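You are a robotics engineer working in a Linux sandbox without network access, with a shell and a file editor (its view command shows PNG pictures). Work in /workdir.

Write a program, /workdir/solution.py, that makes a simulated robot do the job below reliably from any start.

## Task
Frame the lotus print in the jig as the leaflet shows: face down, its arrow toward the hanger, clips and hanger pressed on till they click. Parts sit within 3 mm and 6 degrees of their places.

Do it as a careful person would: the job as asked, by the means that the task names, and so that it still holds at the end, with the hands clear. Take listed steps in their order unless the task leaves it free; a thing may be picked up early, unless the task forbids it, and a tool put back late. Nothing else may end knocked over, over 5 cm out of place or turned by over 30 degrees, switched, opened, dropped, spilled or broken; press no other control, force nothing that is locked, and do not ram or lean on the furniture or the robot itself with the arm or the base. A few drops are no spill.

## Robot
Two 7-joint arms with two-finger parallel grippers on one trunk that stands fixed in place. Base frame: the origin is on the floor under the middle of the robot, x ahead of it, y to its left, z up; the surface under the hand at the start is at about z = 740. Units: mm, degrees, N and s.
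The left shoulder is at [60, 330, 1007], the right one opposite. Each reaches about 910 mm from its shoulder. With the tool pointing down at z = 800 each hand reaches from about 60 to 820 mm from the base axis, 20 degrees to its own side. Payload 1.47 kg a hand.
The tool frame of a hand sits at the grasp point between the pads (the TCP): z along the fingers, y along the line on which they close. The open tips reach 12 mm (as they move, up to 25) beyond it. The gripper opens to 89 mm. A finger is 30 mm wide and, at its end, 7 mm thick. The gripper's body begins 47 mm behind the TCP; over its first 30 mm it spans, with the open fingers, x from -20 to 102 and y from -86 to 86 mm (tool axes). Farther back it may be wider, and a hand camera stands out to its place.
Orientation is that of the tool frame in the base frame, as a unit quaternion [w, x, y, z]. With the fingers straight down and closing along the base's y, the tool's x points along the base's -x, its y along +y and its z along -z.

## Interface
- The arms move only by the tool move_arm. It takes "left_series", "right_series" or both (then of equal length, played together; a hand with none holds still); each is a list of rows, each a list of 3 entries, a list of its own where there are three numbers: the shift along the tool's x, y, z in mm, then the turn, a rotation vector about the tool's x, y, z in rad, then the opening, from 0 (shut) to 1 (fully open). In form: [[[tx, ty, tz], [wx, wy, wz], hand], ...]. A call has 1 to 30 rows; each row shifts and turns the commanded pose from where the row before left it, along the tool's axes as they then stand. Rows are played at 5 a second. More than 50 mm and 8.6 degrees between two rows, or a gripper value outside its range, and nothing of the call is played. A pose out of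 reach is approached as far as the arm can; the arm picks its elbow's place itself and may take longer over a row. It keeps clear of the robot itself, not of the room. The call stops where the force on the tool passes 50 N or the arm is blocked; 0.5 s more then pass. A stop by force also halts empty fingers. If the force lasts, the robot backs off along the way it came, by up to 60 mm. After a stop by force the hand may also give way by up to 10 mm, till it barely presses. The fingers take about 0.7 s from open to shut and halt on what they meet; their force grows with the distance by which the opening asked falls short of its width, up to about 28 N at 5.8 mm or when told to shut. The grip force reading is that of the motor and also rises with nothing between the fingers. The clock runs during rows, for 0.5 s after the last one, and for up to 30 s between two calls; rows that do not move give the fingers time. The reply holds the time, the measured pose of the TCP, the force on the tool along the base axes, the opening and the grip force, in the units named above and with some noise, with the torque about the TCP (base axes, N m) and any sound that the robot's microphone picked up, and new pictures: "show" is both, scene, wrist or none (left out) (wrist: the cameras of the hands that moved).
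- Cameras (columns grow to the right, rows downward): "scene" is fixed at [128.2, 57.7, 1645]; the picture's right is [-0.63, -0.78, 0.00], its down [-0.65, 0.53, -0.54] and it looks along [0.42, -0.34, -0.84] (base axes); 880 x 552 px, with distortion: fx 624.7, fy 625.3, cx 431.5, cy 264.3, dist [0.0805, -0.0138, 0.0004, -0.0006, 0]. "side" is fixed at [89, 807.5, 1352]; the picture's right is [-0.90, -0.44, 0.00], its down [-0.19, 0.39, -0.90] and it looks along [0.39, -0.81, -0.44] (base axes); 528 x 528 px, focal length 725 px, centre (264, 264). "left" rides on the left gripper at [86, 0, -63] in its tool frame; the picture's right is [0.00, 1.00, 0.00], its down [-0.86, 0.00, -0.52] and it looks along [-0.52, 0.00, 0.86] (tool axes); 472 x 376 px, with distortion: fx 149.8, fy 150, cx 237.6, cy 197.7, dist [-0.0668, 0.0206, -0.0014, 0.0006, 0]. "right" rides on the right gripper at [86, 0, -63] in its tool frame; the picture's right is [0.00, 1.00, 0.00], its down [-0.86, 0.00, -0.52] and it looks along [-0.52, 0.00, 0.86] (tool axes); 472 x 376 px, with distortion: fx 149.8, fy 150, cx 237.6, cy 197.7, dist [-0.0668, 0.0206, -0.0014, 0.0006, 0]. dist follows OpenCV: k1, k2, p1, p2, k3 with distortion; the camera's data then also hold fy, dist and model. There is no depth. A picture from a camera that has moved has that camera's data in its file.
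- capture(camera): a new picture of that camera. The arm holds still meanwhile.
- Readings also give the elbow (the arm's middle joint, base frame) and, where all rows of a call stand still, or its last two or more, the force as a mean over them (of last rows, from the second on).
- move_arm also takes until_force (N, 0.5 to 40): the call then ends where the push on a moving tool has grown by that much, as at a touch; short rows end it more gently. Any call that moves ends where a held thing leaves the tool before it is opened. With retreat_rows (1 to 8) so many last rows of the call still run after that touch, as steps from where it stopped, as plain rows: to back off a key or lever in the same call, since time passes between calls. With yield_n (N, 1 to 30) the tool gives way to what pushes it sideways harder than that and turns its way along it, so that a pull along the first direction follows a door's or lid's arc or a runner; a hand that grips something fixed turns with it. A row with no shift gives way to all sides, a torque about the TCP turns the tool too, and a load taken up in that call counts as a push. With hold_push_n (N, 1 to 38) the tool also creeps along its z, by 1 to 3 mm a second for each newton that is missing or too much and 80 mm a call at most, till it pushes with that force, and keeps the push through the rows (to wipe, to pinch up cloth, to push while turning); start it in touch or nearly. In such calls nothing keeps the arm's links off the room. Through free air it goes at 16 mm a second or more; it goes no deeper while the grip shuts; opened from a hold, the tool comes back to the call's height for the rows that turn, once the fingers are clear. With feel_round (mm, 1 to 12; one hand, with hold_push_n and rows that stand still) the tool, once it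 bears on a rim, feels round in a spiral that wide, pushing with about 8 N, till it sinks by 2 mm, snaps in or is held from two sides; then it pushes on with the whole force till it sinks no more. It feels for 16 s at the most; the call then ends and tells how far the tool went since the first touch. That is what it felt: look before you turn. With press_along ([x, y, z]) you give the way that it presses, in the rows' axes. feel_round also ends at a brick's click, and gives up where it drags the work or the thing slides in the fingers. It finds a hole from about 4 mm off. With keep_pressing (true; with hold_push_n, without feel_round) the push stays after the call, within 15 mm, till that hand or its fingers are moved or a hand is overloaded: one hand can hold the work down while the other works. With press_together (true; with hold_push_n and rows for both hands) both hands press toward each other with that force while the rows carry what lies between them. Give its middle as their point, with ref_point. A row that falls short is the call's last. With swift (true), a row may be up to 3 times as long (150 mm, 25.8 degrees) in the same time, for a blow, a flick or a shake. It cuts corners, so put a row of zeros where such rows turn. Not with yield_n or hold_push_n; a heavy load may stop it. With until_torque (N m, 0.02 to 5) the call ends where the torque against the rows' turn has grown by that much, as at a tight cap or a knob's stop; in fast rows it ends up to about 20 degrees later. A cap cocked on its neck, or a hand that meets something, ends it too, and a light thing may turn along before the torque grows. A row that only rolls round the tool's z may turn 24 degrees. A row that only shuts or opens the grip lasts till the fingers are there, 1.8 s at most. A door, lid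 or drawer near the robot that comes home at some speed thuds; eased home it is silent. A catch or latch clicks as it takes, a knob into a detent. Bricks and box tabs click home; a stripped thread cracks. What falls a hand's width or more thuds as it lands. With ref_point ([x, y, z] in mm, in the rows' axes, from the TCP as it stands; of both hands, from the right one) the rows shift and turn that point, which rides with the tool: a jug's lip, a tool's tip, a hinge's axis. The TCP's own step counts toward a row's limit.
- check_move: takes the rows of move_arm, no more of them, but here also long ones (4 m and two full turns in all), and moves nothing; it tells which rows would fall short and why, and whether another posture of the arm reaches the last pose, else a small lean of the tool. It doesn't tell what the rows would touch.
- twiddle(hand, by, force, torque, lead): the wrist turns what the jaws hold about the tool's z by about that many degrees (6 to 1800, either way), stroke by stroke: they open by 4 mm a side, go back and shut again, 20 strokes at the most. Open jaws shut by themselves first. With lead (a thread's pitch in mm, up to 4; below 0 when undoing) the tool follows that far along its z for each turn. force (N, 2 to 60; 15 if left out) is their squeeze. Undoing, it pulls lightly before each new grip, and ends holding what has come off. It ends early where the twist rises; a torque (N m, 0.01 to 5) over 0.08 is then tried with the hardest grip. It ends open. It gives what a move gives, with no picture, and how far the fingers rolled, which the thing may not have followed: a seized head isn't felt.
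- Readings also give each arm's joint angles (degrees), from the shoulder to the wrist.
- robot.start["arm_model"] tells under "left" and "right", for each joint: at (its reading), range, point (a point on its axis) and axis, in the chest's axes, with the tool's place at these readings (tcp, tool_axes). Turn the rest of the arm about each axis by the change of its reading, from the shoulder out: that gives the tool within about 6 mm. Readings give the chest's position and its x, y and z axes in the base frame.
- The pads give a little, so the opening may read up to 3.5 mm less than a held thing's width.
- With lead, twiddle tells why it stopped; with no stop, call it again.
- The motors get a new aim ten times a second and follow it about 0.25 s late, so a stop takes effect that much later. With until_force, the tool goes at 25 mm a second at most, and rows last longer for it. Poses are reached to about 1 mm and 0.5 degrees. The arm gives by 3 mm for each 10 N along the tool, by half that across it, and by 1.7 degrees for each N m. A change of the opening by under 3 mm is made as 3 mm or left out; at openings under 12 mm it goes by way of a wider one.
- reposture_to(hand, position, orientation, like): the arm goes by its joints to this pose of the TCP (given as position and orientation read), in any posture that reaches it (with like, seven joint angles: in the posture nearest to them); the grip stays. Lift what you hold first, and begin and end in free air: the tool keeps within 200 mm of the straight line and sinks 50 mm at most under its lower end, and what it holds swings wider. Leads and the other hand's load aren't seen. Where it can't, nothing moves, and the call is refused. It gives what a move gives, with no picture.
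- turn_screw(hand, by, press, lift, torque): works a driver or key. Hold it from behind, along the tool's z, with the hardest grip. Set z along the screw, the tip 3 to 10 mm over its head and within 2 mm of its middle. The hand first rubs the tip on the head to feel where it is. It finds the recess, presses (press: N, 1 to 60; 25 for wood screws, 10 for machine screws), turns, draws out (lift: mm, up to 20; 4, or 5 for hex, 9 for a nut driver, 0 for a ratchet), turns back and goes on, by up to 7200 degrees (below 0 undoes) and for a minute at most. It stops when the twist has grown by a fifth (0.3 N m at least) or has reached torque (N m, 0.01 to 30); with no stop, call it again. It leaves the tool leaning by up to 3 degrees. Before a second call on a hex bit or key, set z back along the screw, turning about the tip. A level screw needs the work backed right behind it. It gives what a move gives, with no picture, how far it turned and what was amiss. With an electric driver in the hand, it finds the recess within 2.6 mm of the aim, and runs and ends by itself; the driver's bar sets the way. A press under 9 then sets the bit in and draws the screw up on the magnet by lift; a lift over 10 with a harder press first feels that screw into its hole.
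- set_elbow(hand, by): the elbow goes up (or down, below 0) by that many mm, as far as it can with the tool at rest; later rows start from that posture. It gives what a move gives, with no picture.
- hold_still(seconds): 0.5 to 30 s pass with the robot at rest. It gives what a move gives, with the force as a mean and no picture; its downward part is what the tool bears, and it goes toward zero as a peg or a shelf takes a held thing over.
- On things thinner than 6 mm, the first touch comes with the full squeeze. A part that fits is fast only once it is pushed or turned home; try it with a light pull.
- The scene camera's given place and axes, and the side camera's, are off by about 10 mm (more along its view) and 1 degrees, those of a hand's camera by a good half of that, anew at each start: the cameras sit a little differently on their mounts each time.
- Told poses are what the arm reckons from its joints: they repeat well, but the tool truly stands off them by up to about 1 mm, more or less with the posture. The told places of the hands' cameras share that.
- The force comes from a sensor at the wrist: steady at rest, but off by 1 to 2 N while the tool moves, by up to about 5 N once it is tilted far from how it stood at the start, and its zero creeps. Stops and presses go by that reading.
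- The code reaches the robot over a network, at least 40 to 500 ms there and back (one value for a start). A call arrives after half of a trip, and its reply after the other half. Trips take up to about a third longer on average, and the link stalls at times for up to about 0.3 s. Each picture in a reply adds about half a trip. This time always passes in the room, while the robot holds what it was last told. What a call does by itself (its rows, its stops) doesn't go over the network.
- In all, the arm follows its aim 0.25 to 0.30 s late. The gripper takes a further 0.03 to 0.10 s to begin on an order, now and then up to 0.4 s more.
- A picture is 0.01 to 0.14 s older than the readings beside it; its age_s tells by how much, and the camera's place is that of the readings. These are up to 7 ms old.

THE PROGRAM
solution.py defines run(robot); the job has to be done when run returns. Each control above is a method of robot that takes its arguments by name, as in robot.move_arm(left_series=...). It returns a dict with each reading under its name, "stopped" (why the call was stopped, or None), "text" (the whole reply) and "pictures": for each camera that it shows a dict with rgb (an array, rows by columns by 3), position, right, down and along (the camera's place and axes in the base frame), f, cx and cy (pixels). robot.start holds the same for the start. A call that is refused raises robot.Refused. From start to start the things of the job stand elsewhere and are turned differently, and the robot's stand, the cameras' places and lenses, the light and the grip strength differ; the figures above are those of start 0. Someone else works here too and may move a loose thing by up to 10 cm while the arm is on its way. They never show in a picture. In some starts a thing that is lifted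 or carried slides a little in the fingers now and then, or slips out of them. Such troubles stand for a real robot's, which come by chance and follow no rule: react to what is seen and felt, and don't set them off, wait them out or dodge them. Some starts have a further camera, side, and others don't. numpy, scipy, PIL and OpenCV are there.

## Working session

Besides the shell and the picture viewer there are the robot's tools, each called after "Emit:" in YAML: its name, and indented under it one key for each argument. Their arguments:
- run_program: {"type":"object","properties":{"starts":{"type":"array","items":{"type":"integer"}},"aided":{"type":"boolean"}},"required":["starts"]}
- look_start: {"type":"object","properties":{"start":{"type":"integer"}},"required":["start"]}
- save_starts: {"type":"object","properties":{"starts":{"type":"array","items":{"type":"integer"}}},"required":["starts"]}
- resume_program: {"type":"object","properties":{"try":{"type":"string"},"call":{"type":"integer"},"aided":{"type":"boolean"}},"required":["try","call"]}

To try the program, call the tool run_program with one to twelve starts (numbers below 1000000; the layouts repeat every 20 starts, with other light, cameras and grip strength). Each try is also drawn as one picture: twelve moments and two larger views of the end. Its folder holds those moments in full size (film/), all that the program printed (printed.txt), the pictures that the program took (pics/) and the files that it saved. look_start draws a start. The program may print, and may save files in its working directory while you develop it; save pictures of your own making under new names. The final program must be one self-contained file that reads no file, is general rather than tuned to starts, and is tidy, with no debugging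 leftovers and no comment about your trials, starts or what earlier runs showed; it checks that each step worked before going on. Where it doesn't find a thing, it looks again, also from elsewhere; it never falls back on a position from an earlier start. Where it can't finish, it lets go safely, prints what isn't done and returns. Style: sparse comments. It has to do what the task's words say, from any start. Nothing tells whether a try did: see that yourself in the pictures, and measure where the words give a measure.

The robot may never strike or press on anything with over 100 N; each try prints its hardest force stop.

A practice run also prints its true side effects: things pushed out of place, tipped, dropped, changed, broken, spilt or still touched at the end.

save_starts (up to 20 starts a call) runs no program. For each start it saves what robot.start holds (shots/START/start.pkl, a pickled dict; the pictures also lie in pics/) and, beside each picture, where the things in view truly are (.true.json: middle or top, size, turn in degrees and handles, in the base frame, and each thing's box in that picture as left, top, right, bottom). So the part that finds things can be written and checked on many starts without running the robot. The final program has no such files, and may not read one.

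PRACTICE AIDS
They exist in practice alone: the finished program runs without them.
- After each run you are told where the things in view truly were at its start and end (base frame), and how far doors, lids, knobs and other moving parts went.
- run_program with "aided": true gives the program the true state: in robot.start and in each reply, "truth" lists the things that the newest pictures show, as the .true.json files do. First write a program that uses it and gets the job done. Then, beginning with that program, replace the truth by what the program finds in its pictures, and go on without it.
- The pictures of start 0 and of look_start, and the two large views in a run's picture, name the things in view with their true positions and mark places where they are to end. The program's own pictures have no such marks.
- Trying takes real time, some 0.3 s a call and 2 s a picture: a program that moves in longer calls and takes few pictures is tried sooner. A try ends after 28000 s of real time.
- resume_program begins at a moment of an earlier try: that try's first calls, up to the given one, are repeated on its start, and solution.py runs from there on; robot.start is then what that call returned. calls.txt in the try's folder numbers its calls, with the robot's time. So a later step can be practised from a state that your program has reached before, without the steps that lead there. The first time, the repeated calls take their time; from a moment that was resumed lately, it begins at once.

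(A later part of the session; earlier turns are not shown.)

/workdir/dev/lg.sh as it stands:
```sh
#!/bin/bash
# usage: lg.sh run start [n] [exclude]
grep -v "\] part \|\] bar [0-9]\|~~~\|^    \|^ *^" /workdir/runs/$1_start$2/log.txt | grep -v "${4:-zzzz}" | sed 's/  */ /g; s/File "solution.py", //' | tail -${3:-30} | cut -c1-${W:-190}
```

Emit:
run_program:
  starts: [20,21,23,25,26,27,28,32,33,37,38,39]
  aided: true

```text
start 20: the program ran to its end; ended at 1067 s after 490 calls; force stops 0; side effects: none; picture: runs/018_start20/film.png
truly, at the start (base frame, mm): green framing jig middle [558.0, -240.0, 750.0], turned -90.0 degrees; long frame bar middle [594.0, 140.0, 756.0], turned -2.0 degrees; pinned short frame bar middle [592.0, 74.0, 756.0], turned -2.0 degrees; long frame bar middle [513.0, 6.0, 756.0], turned -1.0 degrees; plain short frame bar middle [589.0, -58.0, 754.0], turned -2.0 degrees; clear pane middle [618.0, -546.0, 812.0], turned 90.0 degrees; cream window mount middle [618.0, -427.0, 811.0], turned 90.0 degrees; lotus print middle [618.0, -606.0, 811.0], turned 90.0 degrees; brown backing board middle [618.0, -485.0, 811.0], turned 174.0 degrees; red dovetail key middle [510.0, -455.0, 754.0], turned 0.0 degrees; red dovetail key middle [516.0, -515.0, 754.0], turned 87.0 degrees; red dovetail key middle [591.0, -460.0, 754.0], turned -160.0 degrees; red dovetail key middle [478.0, -372.0, 749.0], turned -122.0 degrees; black frame clip middle [422.0, -515.0, 755.0], turned 30.0 degrees; black frame clip middle [390.0, -444.0, 747.0], turned -176.0 degrees; black frame clip middle [561.0, -576.0, 755.0], turned -78.0 degrees
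truly, at the end (base frame, mm): green framing jig middle [558.0, -240.0, 750.0], turned -90.0 degrees; long frame bar middle [559.0, -164.0, 762.0], turned -180.0 degrees; pinned short frame bar middle [659.0, -240.0, 762.0], turned 90.0 degrees; long frame bar middle [557.0, -316.0, 762.0], turned 0.0 degrees; plain short frame bar middle [456.0, -241.0, 760.0], turned -90.0 degrees; clear pane middle [558.0, -242.0, 757.0], turned -90.0 degrees; cream window mount middle [559.0, -242.0, 760.0], turned -90.0 degrees; lotus print middle [558.0, -242.0, 762.0], turned -90.0 degrees; brown backing board middle [557.0, -241.0, 765.0], turned -90.0 degrees; red dovetail key middle [454.0, -162.0, 762.0], turned 44.0 degrees; red dovetail key middle [662.0, -319.0, 762.0], turned -137.0 degrees; red dovetail key middle [663.0, -161.0, 762.0], turned 130.0 degrees; red dovetail key middle [453.0, -319.0, 762.0], turned 136.0 degrees; black frame clip middle [604.0, -173.0, 775.0], turned -179.0 degrees; black frame clip middle [603.0, -307.0, 775.0], turned -1.0 degrees; black frame clip middle [514.0, -173.0, 775.0], turned -180.0 degrees
print the print was dropped
backing the backing was dropped
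The print is framed.

start 21: the program ran to its end; ended at 200 s after 81 calls; force stops 0; side effects: none; picture: runs/018_start21/film.png
truly, at the start (base frame, mm): green framing jig middle [508.0, -290.0, 750.0], turned -90.0 degrees; long frame bar middle [506.0, 93.0, 756.0], turned -3.0 degrees; pinned short frame bar middle [502.0, 27.0, 756.0], turned -3.0 degrees; long frame bar middle [498.0, -39.0, 756.0], turned -3.0 degrees; plain short frame bar middle [495.0, -105.0, 754.0], turned -3.0 degrees; clear pane middle [568.0, -597.0, 812.0], turned 90.0 degrees; cream window mount middle [568.0, -477.0, 811.0], turned 90.0 degrees; lotus print middle [568.0, -657.0, 811.0], turned 90.0 degrees; brown backing board middle [568.0, -535.0, 811.0], turned 174.0 degrees; red dovetail key middle [434.0, -566.0, 754.0], turned 43.0 degrees; red dovetail key middle [373.0, -559.0, 754.0], turned 0.0 degrees; red dovetail key middle [334.0, -534.0, 746.0], turned -109.0 degrees; black frame clip middle [396.0, -431.0, 747.0], turned -90.0 degrees; black frame clip middle [438.0, -475.0, 755.0], turned 126.0 degrees; black frame clip middle [342.0, -647.0, 747.0], turned -172.0 degrees; black frame clip middle [429.0, -606.0, 755.0], turned -90.0 degrees
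truly, at the end (base frame, mm): green framing jig middle [508.0, -290.0, 750.0], turned -90.0 degrees; long frame bar middle [506.0, 93.0, 756.0], turned -3.0 degrees; pinned short frame bar middle [502.0, 27.0, 756.0], turned -3.0 degrees; long frame bar middle [509.0, -355.0, 762.0], turned 0.0 degrees; plain short frame bar middle [495.0, -105.0, 754.0], turned -3.0 degrees; clear pane middle [568.0, -597.0, 812.0], turned 90.0 degrees; cream window mount middle [568.0, -477.0, 811.0], turned 90.0 degrees; lotus print middle [568.0, -657.0, 811.0], turned 90.0 degrees; brown backing board middle [568.0, -535.0, 811.0], turned 174.0 degrees; red dovetail key middle [434.0, -566.0, 754.0], turned 43.0 degrees; red dovetail key middle [373.0, -559.0, 754.0], turned 0.0 degrees; red dovetail key middle [334.0, -534.0, 746.0], turned -109.0 degrees; black frame clip middle [396.0, -431.0, 747.0], turned -90.0 degrees; black frame clip middle [438.0, -475.0, 755.0], turned 126.0 degrees; black frame clip middle [342.0, -647.0, 747.0], turned -172.0 degrees; black frame clip middle [429.0, -606.0, 755.0], turned -90.0 degrees
right bar the long bar is not where it was
right bar the long bar was missed by the fingers
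right bar a bar is not to be found
right bar the long bar is not where it was
right bar there is no room to grip the long bar
Not done: the right bar is not in place; the left bar is not in place; the near bar is not in place; the far bar is not in place; the pane is not in place; the mount is not in place; the print is not in place; the backing is not in place; the near right key is not in place; the near left key is not in place; the far right key is not in place; the far left key is not in place; the near right clip is not in place; the near left clip is not in place; the far right clip is not in place; the far left clip is not in place; the hanger is not in place

start 23: the program ran to its end; ended at 799 s after 320 calls; force stops 0; side effects: none; picture: runs/018_start23/film.png
truly, at the start (base frame, mm): green framing jig middle [558.0, -190.0, 750.0], turned -90.0 degrees; long frame bar middle [560.0, 196.0, 756.0], turned 10.0 degrees; pinned short frame bar middle [571.0, 131.0, 756.0], turned 10.0 degrees; long frame bar middle [582.0, 66.0, 756.0], turned 10.0 degrees; plain short frame bar middle [562.0, -5.0, 754.0], turned -171.0 degrees; clear pane middle [589.0, -498.0, 812.0], turned 88.0 degrees; cream window mount middle [594.0, -378.0, 811.0], turned 88.0 degrees; lotus print middle [587.0, -558.0, 811.0], turned 88.0 degrees; brown backing board middle [592.0, -436.0, 811.0], turned 175.0 degrees; red dovetail key middle [418.0, -315.0, 746.0], turned 169.0 degrees; red dovetail key middle [398.0, -520.0, 754.0], turned -87.0 degrees; red dovetail key middle [458.0, -457.0, 754.0], turned -21.0 degrees; red dovetail key middle [573.0, -408.0, 754.0], turned 107.0 degrees; black frame clip middle [446.0, -376.0, 755.0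], turned 75.0 degrees; black frame clip middle [507.0, -341.0, 755.0], turned -67.0 degrees; black frame clip middle [463.0, -419.0, 755.0], turned 105.0 degrees
truly, at the end (base frame, mm): green framing jig middle [558.0, -190.0, 750.0], turned -90.0 degrees; long frame bar middle [559.0, -113.0, 762.0], turned -180.0 degrees; pinned short frame bar middle [660.0, -189.0, 762.0], turned 90.0 degrees; long frame bar middle [558.0, -265.0, 762.0], turned 0.0 degrees; plain short frame bar middle [457.0, -191.0, 760.0], turned -90.0 degrees; clear pane middle [560.0, -188.0, 757.0], turned -90.0 degrees; cream window mount middle [661.0, -380.0, 811.0], turned 89.0 degrees; lotus print middle [587.0, -558.0, 811.0], turned 88.0 degrees; brown backing board middle [679.0, -440.0, 811.0], turned 178.0 degrees; red dovetail key middle [454.0, -269.0, 762.0], turned 138.0 degrees; red dovetail key middle [454.0, -112.0, 762.0], turned 45.0 degrees; red dovetail key middle [663.0, -268.0, 762.0], turned -138.0 degrees; red dovetail key middle [663.0, -110.0, 762.0], turned 135.0 degrees; black frame clip middle [446.0, -376.0, 755.0], turned 75.0 degrees; black frame clip middle [506.0, -351.0, 755.0], turned -101.0 degrees; black frame clip middle [423.0, -425.0, 755.0], turned 112.0 degrees
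right bar the long bar slipped out of the fingers
right bar the long bar was missed by the fingers
near bar the plain short bar is not where it was
far bar the pinned short bar does not go down into the jig
pane the pane was dropped
mount the mount slipped out of the fingers
mount the mount is not to be found
mount the mount is not to be found
mount the mount is not to be found
mount the mount is not to be found
Not done: the mount is not in place; the print is not in place; the backing is not in place; the near right clip is not in place; the near left clip is not in place; the far right clip is not in place; the far left clip is not in place; the hanger is not in place

start 25: the program ran to its end; ended at 136 s after 53 calls; force stops 0; side effects: none; picture: runs/018_start25/film.png
truly, at the start (base frame, mm): green framing jig middle [558.0, -240.0, 750.0], turned -90.0 degrees; long frame bar middle [544.0, 127.0, 756.0], turned -4.0 degrees; pinned short frame bar middle [539.0, 61.0, 756.0], turned -4.0 degrees; long frame bar middle [534.0, -5.0, 756.0], turned -4.0 degrees; plain short frame bar middle [529.0, -71.0, 754.0], turned -4.0 degrees; clear pane middle [618.0, -546.0, 812.0], turned 90.0 degrees; cream window mount middle [618.0, -427.0, 811.0], turned 90.0 degrees; lotus print middle [618.0, -606.0, 811.0], turned 90.0 degrees; brown backing board middle [618.0, -485.0, 811.0], turned 178.0 degrees; red dovetail key middle [426.0, -391.0, 754.0], turned -179.0 degrees; red dovetail key middle [522.0, -577.0, 754.0], turned -133.0 degrees; red dovetail key middle [378.0, -468.0, 746.0], turned -78.0 degrees; red dovetail key middle [572.0, -396.0, 754.0], turned 128.0 degrees; black frame clip middle [465.0, -438.0, 755.0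], turned -80.0 degrees; black frame clip middle [505.0, -467.0, 755.0], turned 167.0 degrees; black frame clip middle [372.0, -558.0, 746.0], turned 112.0 degrees
truly, at the end (base frame, mm): green framing jig middle [607.0, -261.0, 750.0], turned -89.0 degrees; long frame bar middle [544.0, 127.0, 756.0], turned -4.0 degrees; pinned short frame bar middle [539.0, 61.0, 756.0], turned -4.0 degrees; long frame bar middle [538.0, 23.0, 772.0], turned -50.0 degrees; plain short frame bar middle [529.0, -71.0, 754.0], turned -4.0 degrees; clear pane middle [618.0, -546.0, 812.0], turned 90.0 degrees; cream window mount middle [618.0, -427.0, 811.0], turned 90.0 degrees; lotus print middle [618.0, -606.0, 811.0], turned 90.0 degrees; brown backing board middle [618.0, -485.0, 811.0], turned 178.0 degrees; red dovetail key middle [426.0, -391.0, 754.0], turned -179.0 degrees; red dovetail key middle [522.0, -577.0, 754.0], turned -133.0 degrees; red dovetail key middle [378.0, -468.0, 746.0], turned -78.0 degrees; red dovetail key middle [572.0, -396.0, 754.0], turned 128.0 degrees; black frame clip middle [465.0, -438.0, 755.0], turned -80.0 degrees; black frame clip middle [505.0, -467.0, 755.0], turned 167.0 degrees; black frame clip middle [372.0, -558.0, 746.0], turned 112.0 degrees
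right bar the jig is not to be found
right bar the jig is not to be found
right bar the jig is not to be found
right bar the jig is not to be found
right bar the jig is not to be found
Not done: the right bar is not in place; the left bar is not in place; the near bar is not in place; the far bar is not in place; the pane is not in place; the mount is not in place; the print is not in place; the backing is not in place; the near right key is not in place; the near left key is not in place; the far right key is not in place; the far left key is not in place; the near right clip is not in place; the near left clip is not in place; the far right clip is not in place; the far left clip is not in place; the hanger is not in place

start 26: the program ran to its end; ended at 1165 s after 508 calls; force stops 0; side effects: none; picture: runs/018_start26/film.png
truly, at the start (base frame, mm): green framing jig middle [558.0, -190.0, 750.0], turned -90.0 degrees; long frame bar middle [569.0, 194.0, 756.0], turned -4.0 degrees; pinned short frame bar middle [564.0, 128.0, 756.0], turned -4.0 degrees; long frame bar middle [559.0, 62.0, 756.0], turned -4.0 degrees; plain short frame bar middle [554.0, -3.0, 754.0], turned -4.0 degrees; clear pane middle [618.0, -496.0, 812.0], turned 90.0 degrees; cream window mount middle [618.0, -377.0, 811.0], turned 90.0 degrees; lotus print middle [618.0, -556.0, 811.0], turned 90.0 degrees; brown backing board middle [618.0, -435.0, 811.0], turned 176.0 degrees; red dovetail key middle [451.0, -413.0, 754.0], turned -31.0 degrees; red dovetail key middle [390.0, -361.0, 746.0], turned -85.0 degrees; red dovetail key middle [440.0, -352.0, 754.0], turned -90.0 degrees; red dovetail key middle [554.0, -459.0, 754.0], turned -172.0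 degrees; black frame clip middle [403.0, -542.0, 755.0], turned -158.0 degrees; black frame clip middle [486.0, -318.0, 746.0], turned -1.0 degrees; black frame clip middle [501.0, -411.0, 755.0], turned 140.0 degrees
truly, at the end (base frame, mm): green framing jig middle [558.0, -190.0, 750.0], turned -90.0 degrees; long frame bar middle [557.0, -113.0, 762.0], turned -180.0 degrees; pinned short frame bar middle [659.0, -188.0, 762.0], turned 90.0 degrees; long frame bar middle [557.0, -264.0, 762.0], turned 0.0 degrees; plain short frame bar middle [456.0, -189.0, 760.0], turned -90.0 degrees; clear pane middle [558.0, -190.0, 757.0], turned -90.0 degrees; cream window mount middle [556.0, -188.0, 760.0], turned -90.0 degrees; lotus print middle [557.0, -188.0, 762.0], turned -90.0 degrees; brown backing board middle [559.0, -188.0, 765.0], turned -90.0 degrees; red dovetail key middle [662.0, -267.0, 762.0], turned 45.0 degrees; red dovetail key middle [453.0, -267.0, 762.0], turned -43.0 degrees; red dovetail key middle [453.0, -110.0, 762.0], turned -137.0 degrees; red dovetail key middle [661.0, -110.0, 762.0], turned -42.0 degrees; black frame clip middle [512.0, -255.0, 775.0], turned -1.0 degrees; black frame clip middle [512.0, -123.0, 775.0], turned -178.0 degrees; black frame clip middle [602.0, -123.0, 775.0], turned -178.0 degrees
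backing the backing was dropped
The print is framed.

start 27: the program ran to its end; ended at 739 s after 272 calls; force stops 0; side effects: frame pane on the floor; picture: runs/018_start27/film.png
truly, at the start (base frame, mm): green framing jig middle [508.0, -190.0, 750.0], turned -90.0 degrees; long frame bar middle [485.0, 188.0, 756.0], turned 8.0 degrees; pinned short frame bar middle [494.0, 123.0, 756.0], turned 8.0 degrees; long frame bar middle [503.0, 57.0, 756.0], turned 8.0 degrees; plain short frame bar middle [534.0, -1.0, 754.0], turned 2.0 degrees; clear pane middle [568.0, -497.0, 812.0], turned 90.0 degrees; cream window mount middle [568.0, -377.0, 811.0], turned 90.0 degrees; lotus print middle [568.0, -557.0, 811.0], turned 90.0 degrees; brown backing board middle [568.0, -435.0, 811.0], turned 178.0 degrees; red dovetail key middle [420.0, -418.0, 754.0], turned 126.0 degrees; red dovetail key middle [334.0, -362.0, 749.0], turned 148.0 degrees; red dovetail key middle [560.0, -405.0, 754.0], turned -79.0 degrees; red dovetail key middle [514.0, -405.0, 754.0], turned -135.0 degrees; black frame clip middle [429.0, -365.0, 755.0], turned -90.0 degrees; black frame clip middle [460.0, -317.0, 746.0], turned -36.0 degrees; black frame clip middle [502.0, -338.0, 755.0], turned -35.0 degrees
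truly, at the end (base frame, mm): green framing jig middle [508.0, -190.0, 750.0], turned -90.0 degrees; long frame bar middle [508.0, -114.0, 762.0], turned 180.0 degrees; pinned short frame bar middle [610.0, -190.0, 762.0], turned 90.0 degrees; long frame bar middle [509.0, -266.0, 762.0], turned 0.0 degrees; plain short frame bar middle [406.0, -190.0, 760.0], turned -90.0 degrees; clear pane middle [151.0, -315.0, 1.0], turned 100.0 degrees; cream window mount middle [657.0, -375.0, 811.0], turned -179.0 degrees; lotus print middle [568.0, -557.0, 811.0], turned 90.0 degrees; brown backing board middle [512.0, -435.0, 811.0], turned -167.0 degrees; red dovetail key middle [403.0, -112.0, 762.0], turned 46.0 degrees; red dovetail key middle [404.0, -269.0, 762.0], turned -44.0 degrees; red dovetail key middle [612.0, -112.0, 762.0], turned 136.0 degrees; red dovetail key middle [613.0, -269.0, 762.0], turned 46.0 degrees; black frame clip middle [429.0, -365.0, 755.0], turned -90.0 degrees; black frame clip middle [460.0, -317.0, 746.0], turned -36.0 degrees; black frame clip middle [502.0, -338.0, 755.0], turned -35.0 degrees
pane the pane was dropped
pane the pane is not to be found
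pane the pane is not to be found
pane the pane is not to be found
pane the pane is not to be found
Not done: the pane is not in place; the mount is not in place; the print is not in place; the backing is not in place; the near right clip is not in place; the near left clip is not in place; the far right clip is not in place; the far left clip is not in place; the hanger is not in place

start 28: the program ran to its end; ended at 343 s after 138 calls; force stops 0; side effects: none; picture: runs/018_start28/film.png
truly, at the start (base frame, mm): green framing jig middle [504.0, -335.0, 750.0], turned 83.0 degrees; long frame bar middle [525.0, 46.0, 756.0], turned 4.0 degrees; pinned short frame bar middle [529.0, -20.0, 756.0], turned 4.0 degrees; long frame bar middle [533.0, -86.0, 756.0], turned 4.0 degrees; plain short frame bar middle [538.0, -152.0, 754.0], turned 4.0 degrees; clear pane middle [618.0, -647.0, 812.0], turned 90.0 degrees; cream window mount middle [618.0, -527.0, 811.0], turned 90.0 degrees; lotus print middle [618.0, -707.0, 811.0], turned 90.0 degrees; brown backing board middle [618.0, -585.0, 811.0], turned 177.0 degrees; red dovetail key middle [483.0, -589.0, 754.0], turned -34.0 degrees; red dovetail key middle [533.0, -613.0, 754.0], turned 51.0 degrees; red dovetail key middle [451.0, -629.0, 754.0], turned 178.0 degrees; red dovetail key middle [389.0, -634.0, 750.0], turned 34.0 degrees; black frame clip middle [468.0, -498.0, 755.0], turned 138.0 degrees; black frame clip middle [493.0, -552.0, 755.0], turned 115.0 degrees; black frame clip middle [404.0, -571.0, 755.0], turned 11.0 degrees
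truly, at the end (base frame, mm): green framing jig middle [504.0, -335.0, 750.0], turned 83.0 degrees; long frame bar middle [525.0, 46.0, 756.0], turned 4.0 degrees; pinned short frame bar middle [529.0, -20.0, 756.0], turned 4.0 degrees; long frame bar middle [533.0, -86.0, 756.0], turned 4.0 degrees; plain short frame bar middle [538.0, -152.0, 754.0], turned 4.0 degrees; clear pane middle [618.0, -647.0, 812.0], turned 90.0 degrees; cream window mount middle [618.0, -527.0, 811.0], turned 90.0 degrees; lotus print middle [618.0, -707.0, 811.0], turned 90.0 degrees; brown backing board middle [618.0, -585.0, 811.0], turned 177.0 degrees; red dovetail key middle [483.0, -589.0, 754.0], turned -34.0 degrees; red dovetail key middle [533.0, -613.0, 754.0], turned 51.0 degrees; red dovetail key middle [451.0, -629.0, 754.0], turned 178.0 degrees; red dovetail key middle [389.0, -634.0, 750.0], turned 34.0 degrees; black frame clip middle [468.0, -498.0, 755.0], turned 138.0 degrees; black frame clip middle [493.0, -552.0, 755.0], turned 115.0 degrees; black frame clip middle [404.0, -571.0, 755.0], turned 11.0 degrees
the jig is not to be found
the jig is not to be found
the jig is not to be found
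the jig is not to be found
the jig is not to be found
Not done: the right bar is not in place; the left bar is not in place; the near bar is not in place; the far bar is not in place; the pane is not in place; the mount is not in place; the print is not in place; the backing is not in place; the near right key is not in place; the near left key is not in place; the far right key is not in place; the far left key is not in place; the near right clip is not in place; the near left clip is not in place; the far right clip is not in place; the far left clip is not in place; the hanger is not in place

start 32: the program ran to its end; ended at 154 s after 69 calls; force stops 0; side effects: none; picture: runs/018_start32/film.png
truly, at the start (base frame, mm): green framing jig middle [508.0, -240.0, 750.0], turned -90.0 degrees; long frame bar middle [518.0, 140.0, 756.0], turned -9.0 degrees; pinned short frame bar middle [507.0, 75.0, 756.0], turned -9.0 degrees; long frame bar middle [544.0, -13.0, 756.0], turned -8.0 degrees; plain short frame bar middle [493.0, -66.0, 754.0], turned 167.0 degrees; clear pane middle [551.0, -545.0, 812.0], turned 89.0 degrees; cream window mount middle [553.0, -425.0, 811.0], turned 89.0 degrees; lotus print middle [551.0, -605.0, 811.0], turned 89.0 degrees; brown backing board middle [552.0, -483.0, 811.0], turned 177.0 degrees; red dovetail key middle [534.0, -377.0, 746.0], turned -16.0 degrees; red dovetail key middle [443.0, -454.0, 754.0], turned -147.0 degrees; red dovetail key middle [503.0, -508.0, 754.0], turned -164.0 degrees; red dovetail key middle [377.0, -423.0, 754.0], turned 156.0 degrees; black frame clip middle [362.0, -505.0, 755.0], turned -152.0 degrees; black frame clip middle [402.0, -363.0, 746.0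], turned 21.0 degrees; black frame clip middle [422.0, -532.0, 755.0], turned -57.0 degrees
truly, at the end (base frame, mm): green framing jig middle [508.0, -240.0, 750.0], turned -90.0 degrees; long frame bar middle [508.0, -165.0, 762.0], turned -180.0 degrees; pinned short frame bar middle [507.0, 75.0, 756.0], turned -9.0 degrees; long frame bar middle [509.0, -314.0, 762.0], turned 0.0 degrees; plain short frame bar middle [503.0, 3.0, 754.0], turned 174.0 degrees; clear pane middle [551.0, -545.0, 812.0], turned 89.0 degrees; cream window mount middle [553.0, -425.0, 811.0], turned 89.0 degrees; lotus print middle [551.0, -605.0, 811.0], turned 89.0 degrees; brown backing board middle [552.0, -483.0, 811.0], turned 177.0 degrees; red dovetail key middle [534.0, -377.0, 746.0], turned -16.0 degrees; red dovetail key middle [443.0, -454.0, 754.0], turned -147.0 degrees; red dovetail key middle [503.0, -508.0, 754.0], turned -164.0 degrees; red dovetail key middle [377.0, -423.0, 754.0], turned 156.0 degrees; black frame clip middle [362.0, -505.0, 755.0], turned -152.0 degrees; black frame clip middle [402.0, -363.0, 746.0], turned 20.0 degrees; black frame clip middle [422.0, -532.0, 755.0], turned -57.0 degrees
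near bar the plain short bar is not where it was
near bar there is no room to grip the plain short bar
near bar there is no room to grip the plain short bar
near bar there is no room to grip the plain short bar
near bar there is no room to grip the plain short bar
Not done: the near bar is not in place; the far bar is not in place; the pane is not in place; the mount is not in place; the print is not in place; the backing is not in place; the near right key is not in place; the near left key is not in place; the far right key is not in place; the far left key is not in place; the near right clip is not in place; the near left clip is not in place; the far right clip is not in place; the far left clip is not in place; the hanger is not in place

start 33: the program ran to its end; ended at 1494 s after 706 calls; force stops 0; side effects: none; picture: runs/018_start33/film.png
truly, at the start (base frame, mm): green framing jig middle [458.0, -240.0, 750.0], turned -90.0 degrees; long frame bar middle [490.0, 131.0, 756.0], turned -5.0 degrees; pinned short frame bar middle [485.0, 66.0, 756.0], turned -5.0 degrees; long frame bar middle [479.0, 0.0, 756.0], turned -5.0 degrees; plain short frame bar middle [474.0, -66.0, 754.0], turned -5.0 degrees; clear pane middle [518.0, -547.0, 812.0], turned 90.0 degrees; cream window mount middle [518.0, -427.0, 811.0], turned 90.0 degrees; lotus print middle [518.0, -607.0, 811.0], turned 90.0 degrees; brown backing board middle [518.0, -485.0, 811.0], turned 172.0 degrees; red dovetail key middle [522.0, -449.0, 754.0], turned 7.0 degrees; red dovetail key middle [282.0, -586.0, 746.0], turned 97.0 degrees; red dovetail key middle [382.0, -496.0, 754.0], turned -21.0 degrees; red dovetail key middle [291.0, -478.0, 750.0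], turned 141.0 degrees; black frame clip middle [392.0, -416.0, 755.0], turned 99.0 degrees; black frame clip middle [550.0, -360.0, 747.0], turned 77.0 degrees; black frame clip middle [288.0, -437.0, 747.0], turned 166.0 degrees
truly, at the end (base frame, mm): green framing jig middle [458.0, -240.0, 750.0], turned -90.0 degrees; long frame bar middle [458.0, -163.0, 762.0], turned 180.0 degrees; pinned short frame bar middle [560.0, -238.0, 762.0], turned 90.0 degrees; long frame bar middle [459.0, -313.0, 762.0], turned 0.0 degrees; plain short frame bar middle [357.0, -238.0, 760.0], turned -90.0 degrees; clear pane middle [460.0, -238.0, 757.0], turned -90.0 degrees; cream window mount middle [458.0, -238.0, 760.0], turned -90.0 degrees; lotus print middle [459.0, -238.0, 762.0], turned -90.0 degrees; brown backing board middle [459.0, -238.0, 765.0], turned -90.0 degrees; red dovetail key middle [562.0, -160.0, 762.0], turned -42.0 degrees; red dovetail key middle [354.0, -316.0, 762.0], turned -44.0 degrees; red dovetail key middle [563.0, -317.0, 762.0], turned 44.0 degrees; red dovetail key middle [354.0, -160.0, 762.0], turned -139.0 degrees; black frame clip middle [503.0, -173.0, 775.0], turned 179.0 degrees; black frame clip middle [550.0, -360.0, 747.0], turned 77.0 degrees; black frame clip middle [414.0, -304.0, 775.0], turned 1.0 degrees
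near left key the key does not find its place
mount the mount was dropped
backing the backing was dropped
far right clip the clip is not where it was
far right clip the clip is not where it was
far right clip the clip does not find its place
far right clip the clip does not find its place
far right clip the clip does not find its place
hanger the hanger is not where it was
hanger the hanger is not where it was
hanger the hanger is not where it was
hanger the hanger is not where it was
hanger the hanger is not where it was
Not done: the far right clip is not in place; the hanger is not in place

start 37: the program ran to its end; ended at 126 s after 55 calls; force stops 0; side effects: none; picture: runs/018_start37/film.png
truly, at the start (base frame, mm): green framing jig middle [608.0, -190.0, 750.0], turned -90.0 degrees; long frame bar middle [623.0, 182.0, 756.0], turned 6.0 degrees; pinned short frame bar middle [626.0, 128.0, 756.0], turned 5.0 degrees; long frame bar middle [636.0, 50.0, 756.0], turned 6.0 degrees; plain short frame bar middle [605.0, -11.0, 754.0], turned 11.0 degrees; clear pane middle [673.0, -506.0, 812.0], turned 88.0 degrees; cream window mount middle [677.0, -386.0, 811.0], turned 88.0 degrees; lotus print middle [671.0, -566.0, 811.0], turned 88.0 degrees; brown backing board middle [675.0, -444.0, 811.0], turned 174.0 degrees; red dovetail key middle [553.0, -436.0, 754.0], turned 136.0 degrees; red dovetail key middle [533.0, -400.0, 754.0], turned -6.0 degrees; red dovetail key middle [590.0, -355.0, 754.0], turned 162.0 degrees; red dovetail key middle [600.0, -527.0, 754.0], turned 68.0 degrees; black frame clip middle [532.0, -526.0, 755.0], turned 142.0 degrees; black frame clip middle [630.0, -342.0, 755.0], turned 1.0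 degrees; black frame clip middle [456.0, -543.0, 755.0], turned 88.0 degrees
truly, at the end (base frame, mm): green framing jig middle [608.0, -190.0, 750.0], turned -90.0 degrees; long frame bar middle [636.0, 163.0, 756.0], turned 4.0 degrees; pinned short frame bar middle [626.0, 128.0, 756.0], turned 5.0 degrees; long frame bar middle [608.0, -264.0, 762.0], turned 0.0 degrees; plain short frame bar middle [605.0, -11.0, 754.0], turned 11.0 degrees; clear pane middle [673.0, -506.0, 812.0], turned 88.0 degrees; cream window mount middle [677.0, -386.0, 811.0], turned 88.0 degrees; lotus print middle [671.0, -566.0, 811.0], turned 88.0 degrees; brown backing board middle [675.0, -444.0, 811.0], turned 174.0 degrees; red dovetail key middle [553.0, -436.0, 754.0], turned 136.0 degrees; red dovetail key middle [533.0, -400.0, 754.0], turned -6.0 degrees; red dovetail key middle [590.0, -355.0, 754.0], turned 162.0 degrees; red dovetail key middle [600.0, -527.0, 754.0], turned 68.0 degrees; black frame clip middle [532.0, -526.0, 755.0], turned 142.0 degrees; black frame clip middle [630.0, -342.0, 755.0], turned 1.0 degrees; black frame clip middle [456.0, -543.0, 755.0], turned 88.0 degrees
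left bar the long bar slipped out of the fingers
left bar there is no room to grip the long bar
left bar there is no room to grip the long bar
left bar there is no room to grip the long bar
left bar there is no room to grip the long bar
Not done: the left bar is not in place; the near bar is not in place; the far bar is not in place; the pane is not in place; the mount is not in place; the print is not in place; the backing is not in place; the near right key is not in place; the near left key is not in place; the far right key is not in place; the far left key is not in place; the near right clip is not in place; the near left clip is not in place; the far right clip is not in place; the far left clip is not in place; the hanger is not in place

start 38: the program ran to its end; ended at 710 s after 317 calls; force stops 1, the hardest at 50 N; side effects: none; picture: runs/018_start38/film.png
truly, at the start (base frame, mm): green framing jig middle [458.0, -240.0, 750.0], turned -90.0 degrees; long frame bar middle [437.0, 126.0, 756.0], turned -1.0 degrees; pinned short frame bar middle [436.0, 60.0, 756.0], turned -1.0 degrees; long frame bar middle [435.0, -6.0, 756.0], turned -1.0 degrees; plain short frame bar middle [434.0, -72.0, 754.0], turned -1.0 degrees; clear pane middle [518.0, -547.0, 812.0], turned 90.0 degrees; cream window mount middle [518.0, -427.0, 811.0], turned 90.0 degrees; lotus print middle [518.0, -607.0, 811.0], turned 90.0 degrees; brown backing board middle [518.0, -485.0, 811.0], turned 173.0 degrees; red dovetail key middle [391.0, -458.0, 754.0], turned 22.0 degrees; red dovetail key middle [290.0, -515.0, 750.0], turned -1.0 degrees; red dovetail key middle [373.0, -367.0, 746.0], turned -4.0 degrees; red dovetail key middle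 [533.0, -450.0, 754.0], turned 56.0 degrees; black frame clip middle [326.0, -516.0, 755.0], turned 2.0 degrees; black frame clip middle [289.0, -385.0, 747.0], turned -5.0 degrees; black frame clip middle [324.0, -445.0, 755.0], turned -80.0 degrees
truly, at the end (base frame, mm): green framing jig middle [458.0, -240.0, 750.0], turned -90.0 degrees; long frame bar middle [458.0, -163.0, 762.0], turned -180.0 degrees; pinned short frame bar middle [559.0, -238.0, 762.0], turned 90.0 degrees; long frame bar middle [458.0, -315.0, 762.0], turned 1.0 degrees; plain short frame bar middle [356.0, -240.0, 760.0], turned -90.0 degrees; clear pane middle [458.0, -240.0, 757.0], turned -89.0 degrees; cream window mount middle [457.0, -240.0, 760.0], turned -89.0 degrees; lotus print middle [399.0, -486.0, 768.0], turned -81.0 degrees; brown backing board middle [607.0, -484.0, 811.0], turned -180.0 degrees; red dovetail key middle [562.0, -317.0, 762.0], turned -136.0 degrees; red dovetail key middle [353.0, -319.0, 762.0], turned -43.0 degrees; red dovetail key middle [353.0, -161.0, 762.0], turned -133.0 degrees; red dovetail key middle [562.0, -160.0, 762.0], turned -47.0 degrees; black frame clip middle [326.0, -516.0, 755.0], turned 2.0 degrees; black frame clip middle [289.0, -385.0, 747.0], turned -5.0 degrees; black frame clip middle [324.0, -445.0, 755.0], turned -80.0 degrees
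mount the mount was dropped
print the print was dropped
print the print has something in its way
print the print has something in its way
print the print has something in its way
print the print has something in its way
Not done: the print is not in place; the backing is not in place; the near right clip is not in place; the near left clip is not in place; the far right clip is not in place; the far left clip is not in place; the hanger is not in place

start 39: the program ran to its end; ended at 1158 s after 521 calls; force stops 0; side effects: none; picture: runs/018_start39/film.png
truly, at the start (base frame, mm): green framing jig middle [508.0, -240.0, 750.0], turned -90.0 degrees; long frame bar middle [512.0, 143.0, 756.0], turned -8.0 degrees; pinned short frame bar middle [503.0, 78.0, 756.0], turned -8.0 degrees; long frame bar middle [494.0, 12.0, 756.0], turned -8.0 degrees; plain short frame bar middle [486.0, -53.0, 754.0], turned -8.0 degrees; clear pane middle [568.0, -550.0, 812.0], turned 92.0 degrees; cream window mount middle [563.0, -430.0, 811.0], turned 92.0 degrees; lotus print middle [570.0, -610.0, 811.0], turned 92.0 degrees; brown backing board middle [565.0, -488.0, 811.0], turned 170.0 degrees; red dovetail key middle [532.0, -385.0, 746.0], turned -76.0 degrees; red dovetail key middle [495.0, -384.0, 746.0], turned 180.0 degrees; red dovetail key middle [493.0, -517.0, 754.0], turned -90.0 degrees; red dovetail key middle [403.0, -447.0, 754.0], turned -2.0 degrees; black frame clip middle [501.0, -456.0, 755.0], turned -103.0 degrees; black frame clip middle [335.0, -473.0, 747.0], turned 170.0 degrees; black frame clip middle [340.0, -432.0, 755.0], turned 72.0 degrees
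truly, at the end (base frame, mm): green framing jig middle [508.0, -240.0, 750.0], turned -90.0 degrees; long frame bar middle [508.0, -163.0, 762.0], turned -180.0 degrees; pinned short frame bar middle [609.0, -239.0, 762.0], turned 90.0 degrees; long frame bar middle [509.0, -316.0, 762.0], turned 0.0 degrees; plain short frame bar middle [406.0, -239.0, 760.0], turned -90.0 degrees; clear pane middle [509.0, -241.0, 757.0], turned -90.0 degrees; cream window mount middle [508.0, -241.0, 760.0], turned -90.0 degrees; lotus print middle [509.0, -241.0, 762.0], turned -90.0 degrees; brown backing board middle [508.0, -241.0, 765.0], turned -90.0 degrees; red dovetail key middle [613.0, -318.0, 762.0], turned 50.0 degrees; red dovetail key middle [404.0, -318.0, 762.0], turned 135.0 degrees; red dovetail key middle [612.0, -160.0, 762.0], turned -43.0 degrees; red dovetail key middle [403.0, -160.0, 762.0], turned 42.0 degrees; black frame clip middle [554.0, -306.0, 775.0], turned -1.0 degrees; black frame clip middle [463.0, -173.0, 775.0], turned -179.0 degrees; black frame clip middle [553.0, -173.0, 775.0], turned 179.0 degrees
near left key the key was missed by the fingers
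mount the mount was dropped
backing the backing was dropped
The print is framed.
```

```bash
cd /workdir; grep -h "real" runs/018_*/log.txt | cut -c1-40 | tr '\n' ' '; echo; echo == 21; W=200 dev/lg.sh 018 21 40 "\] rack \|File\|Traceback\|^$" | grep -v found; echo == 25;  W=200 dev/lg.sh 018 25 14 "\] rack \|File\|Traceback\|^$"; echo == 28; W=200 dev/lg.sh 018 28 6 "\] rack \|File\|Traceback\|^$"; head -12 runs/018_start28/log.txt | cut -c1-200
```

```text
[c490 p121] real 1650.19 [] [c81 p48] real 282.85 ['the right bar is [c320 p111] real 1209.17 ['the mount is  [c53 p40] real 232.61 ['the right bar is [c508 p125] real 1706.68 [] [c272 p99] real 1103.71 ['the pane is no [c138 p121] real 521.65 ['the right bar  [c69 p31] real 217.72 ['the near bar is  [c706 p184] real 2492.32 ['the far right [c55 p28] real 186.63 ['the left bar is  [c317 p83] real 1094.23 ['the print is n [c521 p125] real 1778.78 [] 
== 21
[c28 p20] in hand long bar [-1.4 0.08 -0.53 0.01 -0.06 0.01] [0.73] [195.]
[c30 p20] bar down [-0.63 1.03 0.55] [-0.4 0.1 1. ] [-0.04, 0.14, 0.0]
[c33 p21] jig [-0.28 -0.14 0. ] 0.81 188.0
[c33 p21] bar seated right bar [ 2.5 0.08 -0.06] [-0.05 -0.05 -0.12] 0.47 2.57
[c34 p22] bar again [-0.4 1.32 0.25] [ 0.09 0.01 -0.19] 0.74
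[c36 p22] take long bar 28.0 28.0 [-0.55 0.05 0.47] [-0.1 0. 0.3]
[c37 p23] jig [0.01 0.01 0. ] 0.86 173.0
[c37 p23] in hand long bar [-1.36 0.06 -0.17 -0.01 -0.07 -0.17] [0.67] [190.]
[c39 p23] bar down [-0.48 0.64 0.7 ] [0.2 0.1 0.3] [-0.03, 0.02, -0.01]
[c42 p24] jig [ 0.65 -0.11 0. ] 0.83 182.0
[c42 p24] bar seated right bar [-2.65 -0.45 0.1 ] [0.02 0.03 0.43] 0.48 2.91
[c43 p25] bar again [3.04 1.5 0.46] [ 0.3 0.03 -0.18] 0.7
[c45 p25] take long bar 28.0 28.0 [ 0.03 0.05 -0.24] [0. 0.3 0.5]
[c46 p26] jig [-0.55 0.01 0. ] 0.86 175.0
[c46 p26] in hand long bar [-1.83 -0.04 -0.11 -0.01 -0.08 -0.01] [0.64] [191.]
[c48 p26] bar down [0.31 0.16 0.88] [0.2 0.2 0.4] [-0.03, -0.05, 0.0]
[c51 p27] jig [0.28 0.05 0. ] 0.77 184.0
[c51 p27] jig [0.28 0.05 0. ] 0.77 184.0
[c51 p27] bar seated right bar [ 2.89 -0.6 0.13] [ 0.01 0.01 -0.52] 0.39 3.2
<run_path>.Lost: the long bar is not where it was
[c54 p29] jig [0.04 0.19 0. ] 0.89 121.0
[c54 p29] fallen bar (506.6 -380.0 755.3 y-0.1 t7.4) [0.62 0.53 0.36 0. 0. 0.43]
[c55 p30] bar again [ 4.66 -2.07 0.01] [ 0.05 -0.04 0.35] 0.68
[c57 p30] take long bar 28.0 0.0 [-1.05 -0.67 3.66] [-0.2 -0.8 5.9]
<run_path>.Lost: the long bar was missed by the fingers
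[c62 p32] jig [-0.19 -0.17 0. ] 0.88 123.0
[c62 p32] fallen bar (556.9 -547.3 772.0 y-175.6 t37.3) [0. 0.47 0.27 0.17 0. 0.56]
[c64 p34] jig [ 0.04 -0.07 0. ] 0.86 140.0
[c64 p34] fallen bar (520.3 -342.8 759.8 y-179.9 t2.8) [0.56 0.58 0.58 0.59 0.55 0.57]
[c66 p36] jig [0.53 0.08 0. ] 0.88 128.0
[c66 p36] fallen bar (553.3 -569.9 753.0 y3.1 t45.7) [0.4 0.4 0.5 0.32 0.45 0.56]
[c74 p43] bar again [0. 1.44 0.08] [ 0.08 -0.01 -1.31] 0.34
<run_path>.Lost: the long bar is not where it was
[c77 p45] jig [-0.33 0.34 0. ] 0.89 122.0
[c77 p45] fallen bar (565.7 -546.0 752.0 y-179.1 t4.5) [0.45 0.48 0.48 0. 0. 0.4 ]
[c79 p47] jig [-0.13 -0.33 0. ] 0.87 141.0
[c79 p47] fallen bar (512.0 -342.8 758.6 y-179.9 t3.0) [0.61 0.64 0.59 0.61 0.6 0.55]
<run_path>.Trouble: there is no room to grip the long bar
[c81 p48] real 282.85 ['the right bar is not in place', 'the left bar is not in place', 'the near bar is not in place', 'the far bar is not in place', 'the pane is not in place', 'the mount is not in 
== 25
[c42 p34] jig [2.06 3.82 0. ] 0.12 120.0
[c43 p35] jig [ 0.88 1.82 -0. ] 0.16 115.0
[c43 p35] jig [ 2.41 -0.95 -0. ] 0.13 117.0
<run_path>.Trouble: the jig is not to be found
[c44 p36] jig [ 0.09 0.27 -0. ] 0.17 136.0
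[c44 p36] jig [1.78 3.96 0. ] 0.18 137.0
[c45 p37] jig [-1.02 1.26 0. ] 0.13 135.0
[c45 p37] jig [-0.67 1.43 0. ] 0.15 136.0
[c46 p38] jig [1.08 0.23 0. ] 0.09 119.0
[c46 p38] jig [0.53 4.62 0. ] 0.17 119.0
[c47 p39] jig [-0.33 0.57 0. ] 0.15 119.0
[c47 p39] jig [ 2.46 3.8 -0. ] 0.19 118.0
<run_path>.Trouble: the jig is not to be found
[c53 p40] real 232.61 ['the right bar is not in place', 'the left bar is not in place', 'the near bar is not in place', 'the far bar is not in place', 'the pane is not in place', 'the mount is not in 
== 28
[c136 p120] calibrate [-4.57 -5.66 3.59 0.52 -0.5 0.04 -1.29 0.47 -0.5 -0. -0.01 -1.44] [0.41 0.46 0.92 0. ]
[c136 p120] calibrate [-3.96 -5.53 3.46 0.59 -0.79 0.1 -0.02 0.45 -0.31 0. 0. -1.95] [0.41 0.46 0.91 0. ]
[c136 p120] calibrate [-4.65 -5.22 3.39 0.78 -0.47 0.01 -0.62 -0.38 -1.63 0. 0. -1.14] [0.42 0.4 0.93 0. ]
[c136 p120] calibrate [-5.64 -4.87 3.28 1. 0.02 -0.06 0.86 1.62 -1.88 0. 0. -1.32] [0.41 0.41 0.91 0. ]
<run_path>.Trouble: the jig is not to be found
[c138 p121] real 521.65 ['the right bar is not in place', 'the left bar is not in place', 'the near bar is not in place', 'the far bar is not in place', 'the pane is not in place', 'the mount is not i
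[c0 p0] DROPS {'pane': [], 'mount': [], 'print': [], 'backing': [83.75892681218764]}
[c7 p6] calibrate [-4.97 -5.21  3.4   0.8  -0.28  0.04 -0.41 -0.07 -1.29 -0.    0.   -1.03] [0.41 0.4  0.9  0.  ]
[c7 p6] calibrate [-4.54 -5.24  3.35  0.78 -0.51  0.04 -1.12 -1.2  -2.14 -0.   -0.   -1.49] [0.41 0.45 0.91 0.  ]
[c7 p6] calibrate [-4.82 -5.27  3.39  0.76 -0.37  0.03 -1.52  0.87 -0.06  0.    0.   -1.22] [0.42 0.41 0.9  0.  ]
[c7 p6] calibrate [-4.89 -4.96  3.22  0.95 -0.33  0.02 -0.58  0.46 -1.53 -0.    0.   -0.8 ] [0.35 0.4  0.9  0.  ]
[c7 p6] calibrate [-4.26 -5.13  3.27  0.83 -0.66  0.05 -2.13 -1.03 -0.57 -0.    0.   -0.9 ] [0.42 0.43 0.91 0.  ]
[c7 p6] calibrate [-4.82 -5.34  3.45  0.72 -0.33  0.08 -1.04  0.07 -0.62 -0.   -0.   -1.41] [0.41 0.45 0.91 0.  ]
[c7 p6] calibrate [-4.45 -5.31  3.41  0.74 -0.53  0.09  0.11  0.02 -0.87  0.   -0.   -1.37] [0.43 0.41 0.91 0.  ]
[c7 p6] calibrate [-4.95 -5.77  3.68  0.45 -0.26  0.08 -1.32 -0.15 -0.69  0.    0.    0.09] [0.4  0.42 0.9  0.  ]
[c7 p6] calibrate [-5.05 -5.18  3.38  0.82 -0.24  0.02  0.95  0.33 -2.18 -0.    0.   -0.77] [0.44 0.45 0.91 0.  ]
[c14 p12] calibrate [-4.2  -5.    3.19  0.93 -0.68  0.06 -0.34  0.44 -1.48  0.   -0.01 -1.8 ] [0.42 0.45 0.93 0.  ]
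[c14 p12] calibrate [-4.15 -5.3   3.36  0.75 -0.7   0.08 -0.73 -0.75 -1.82  0.    0.   -1.08] [0.44 0.42 0.93 0.  ]
```

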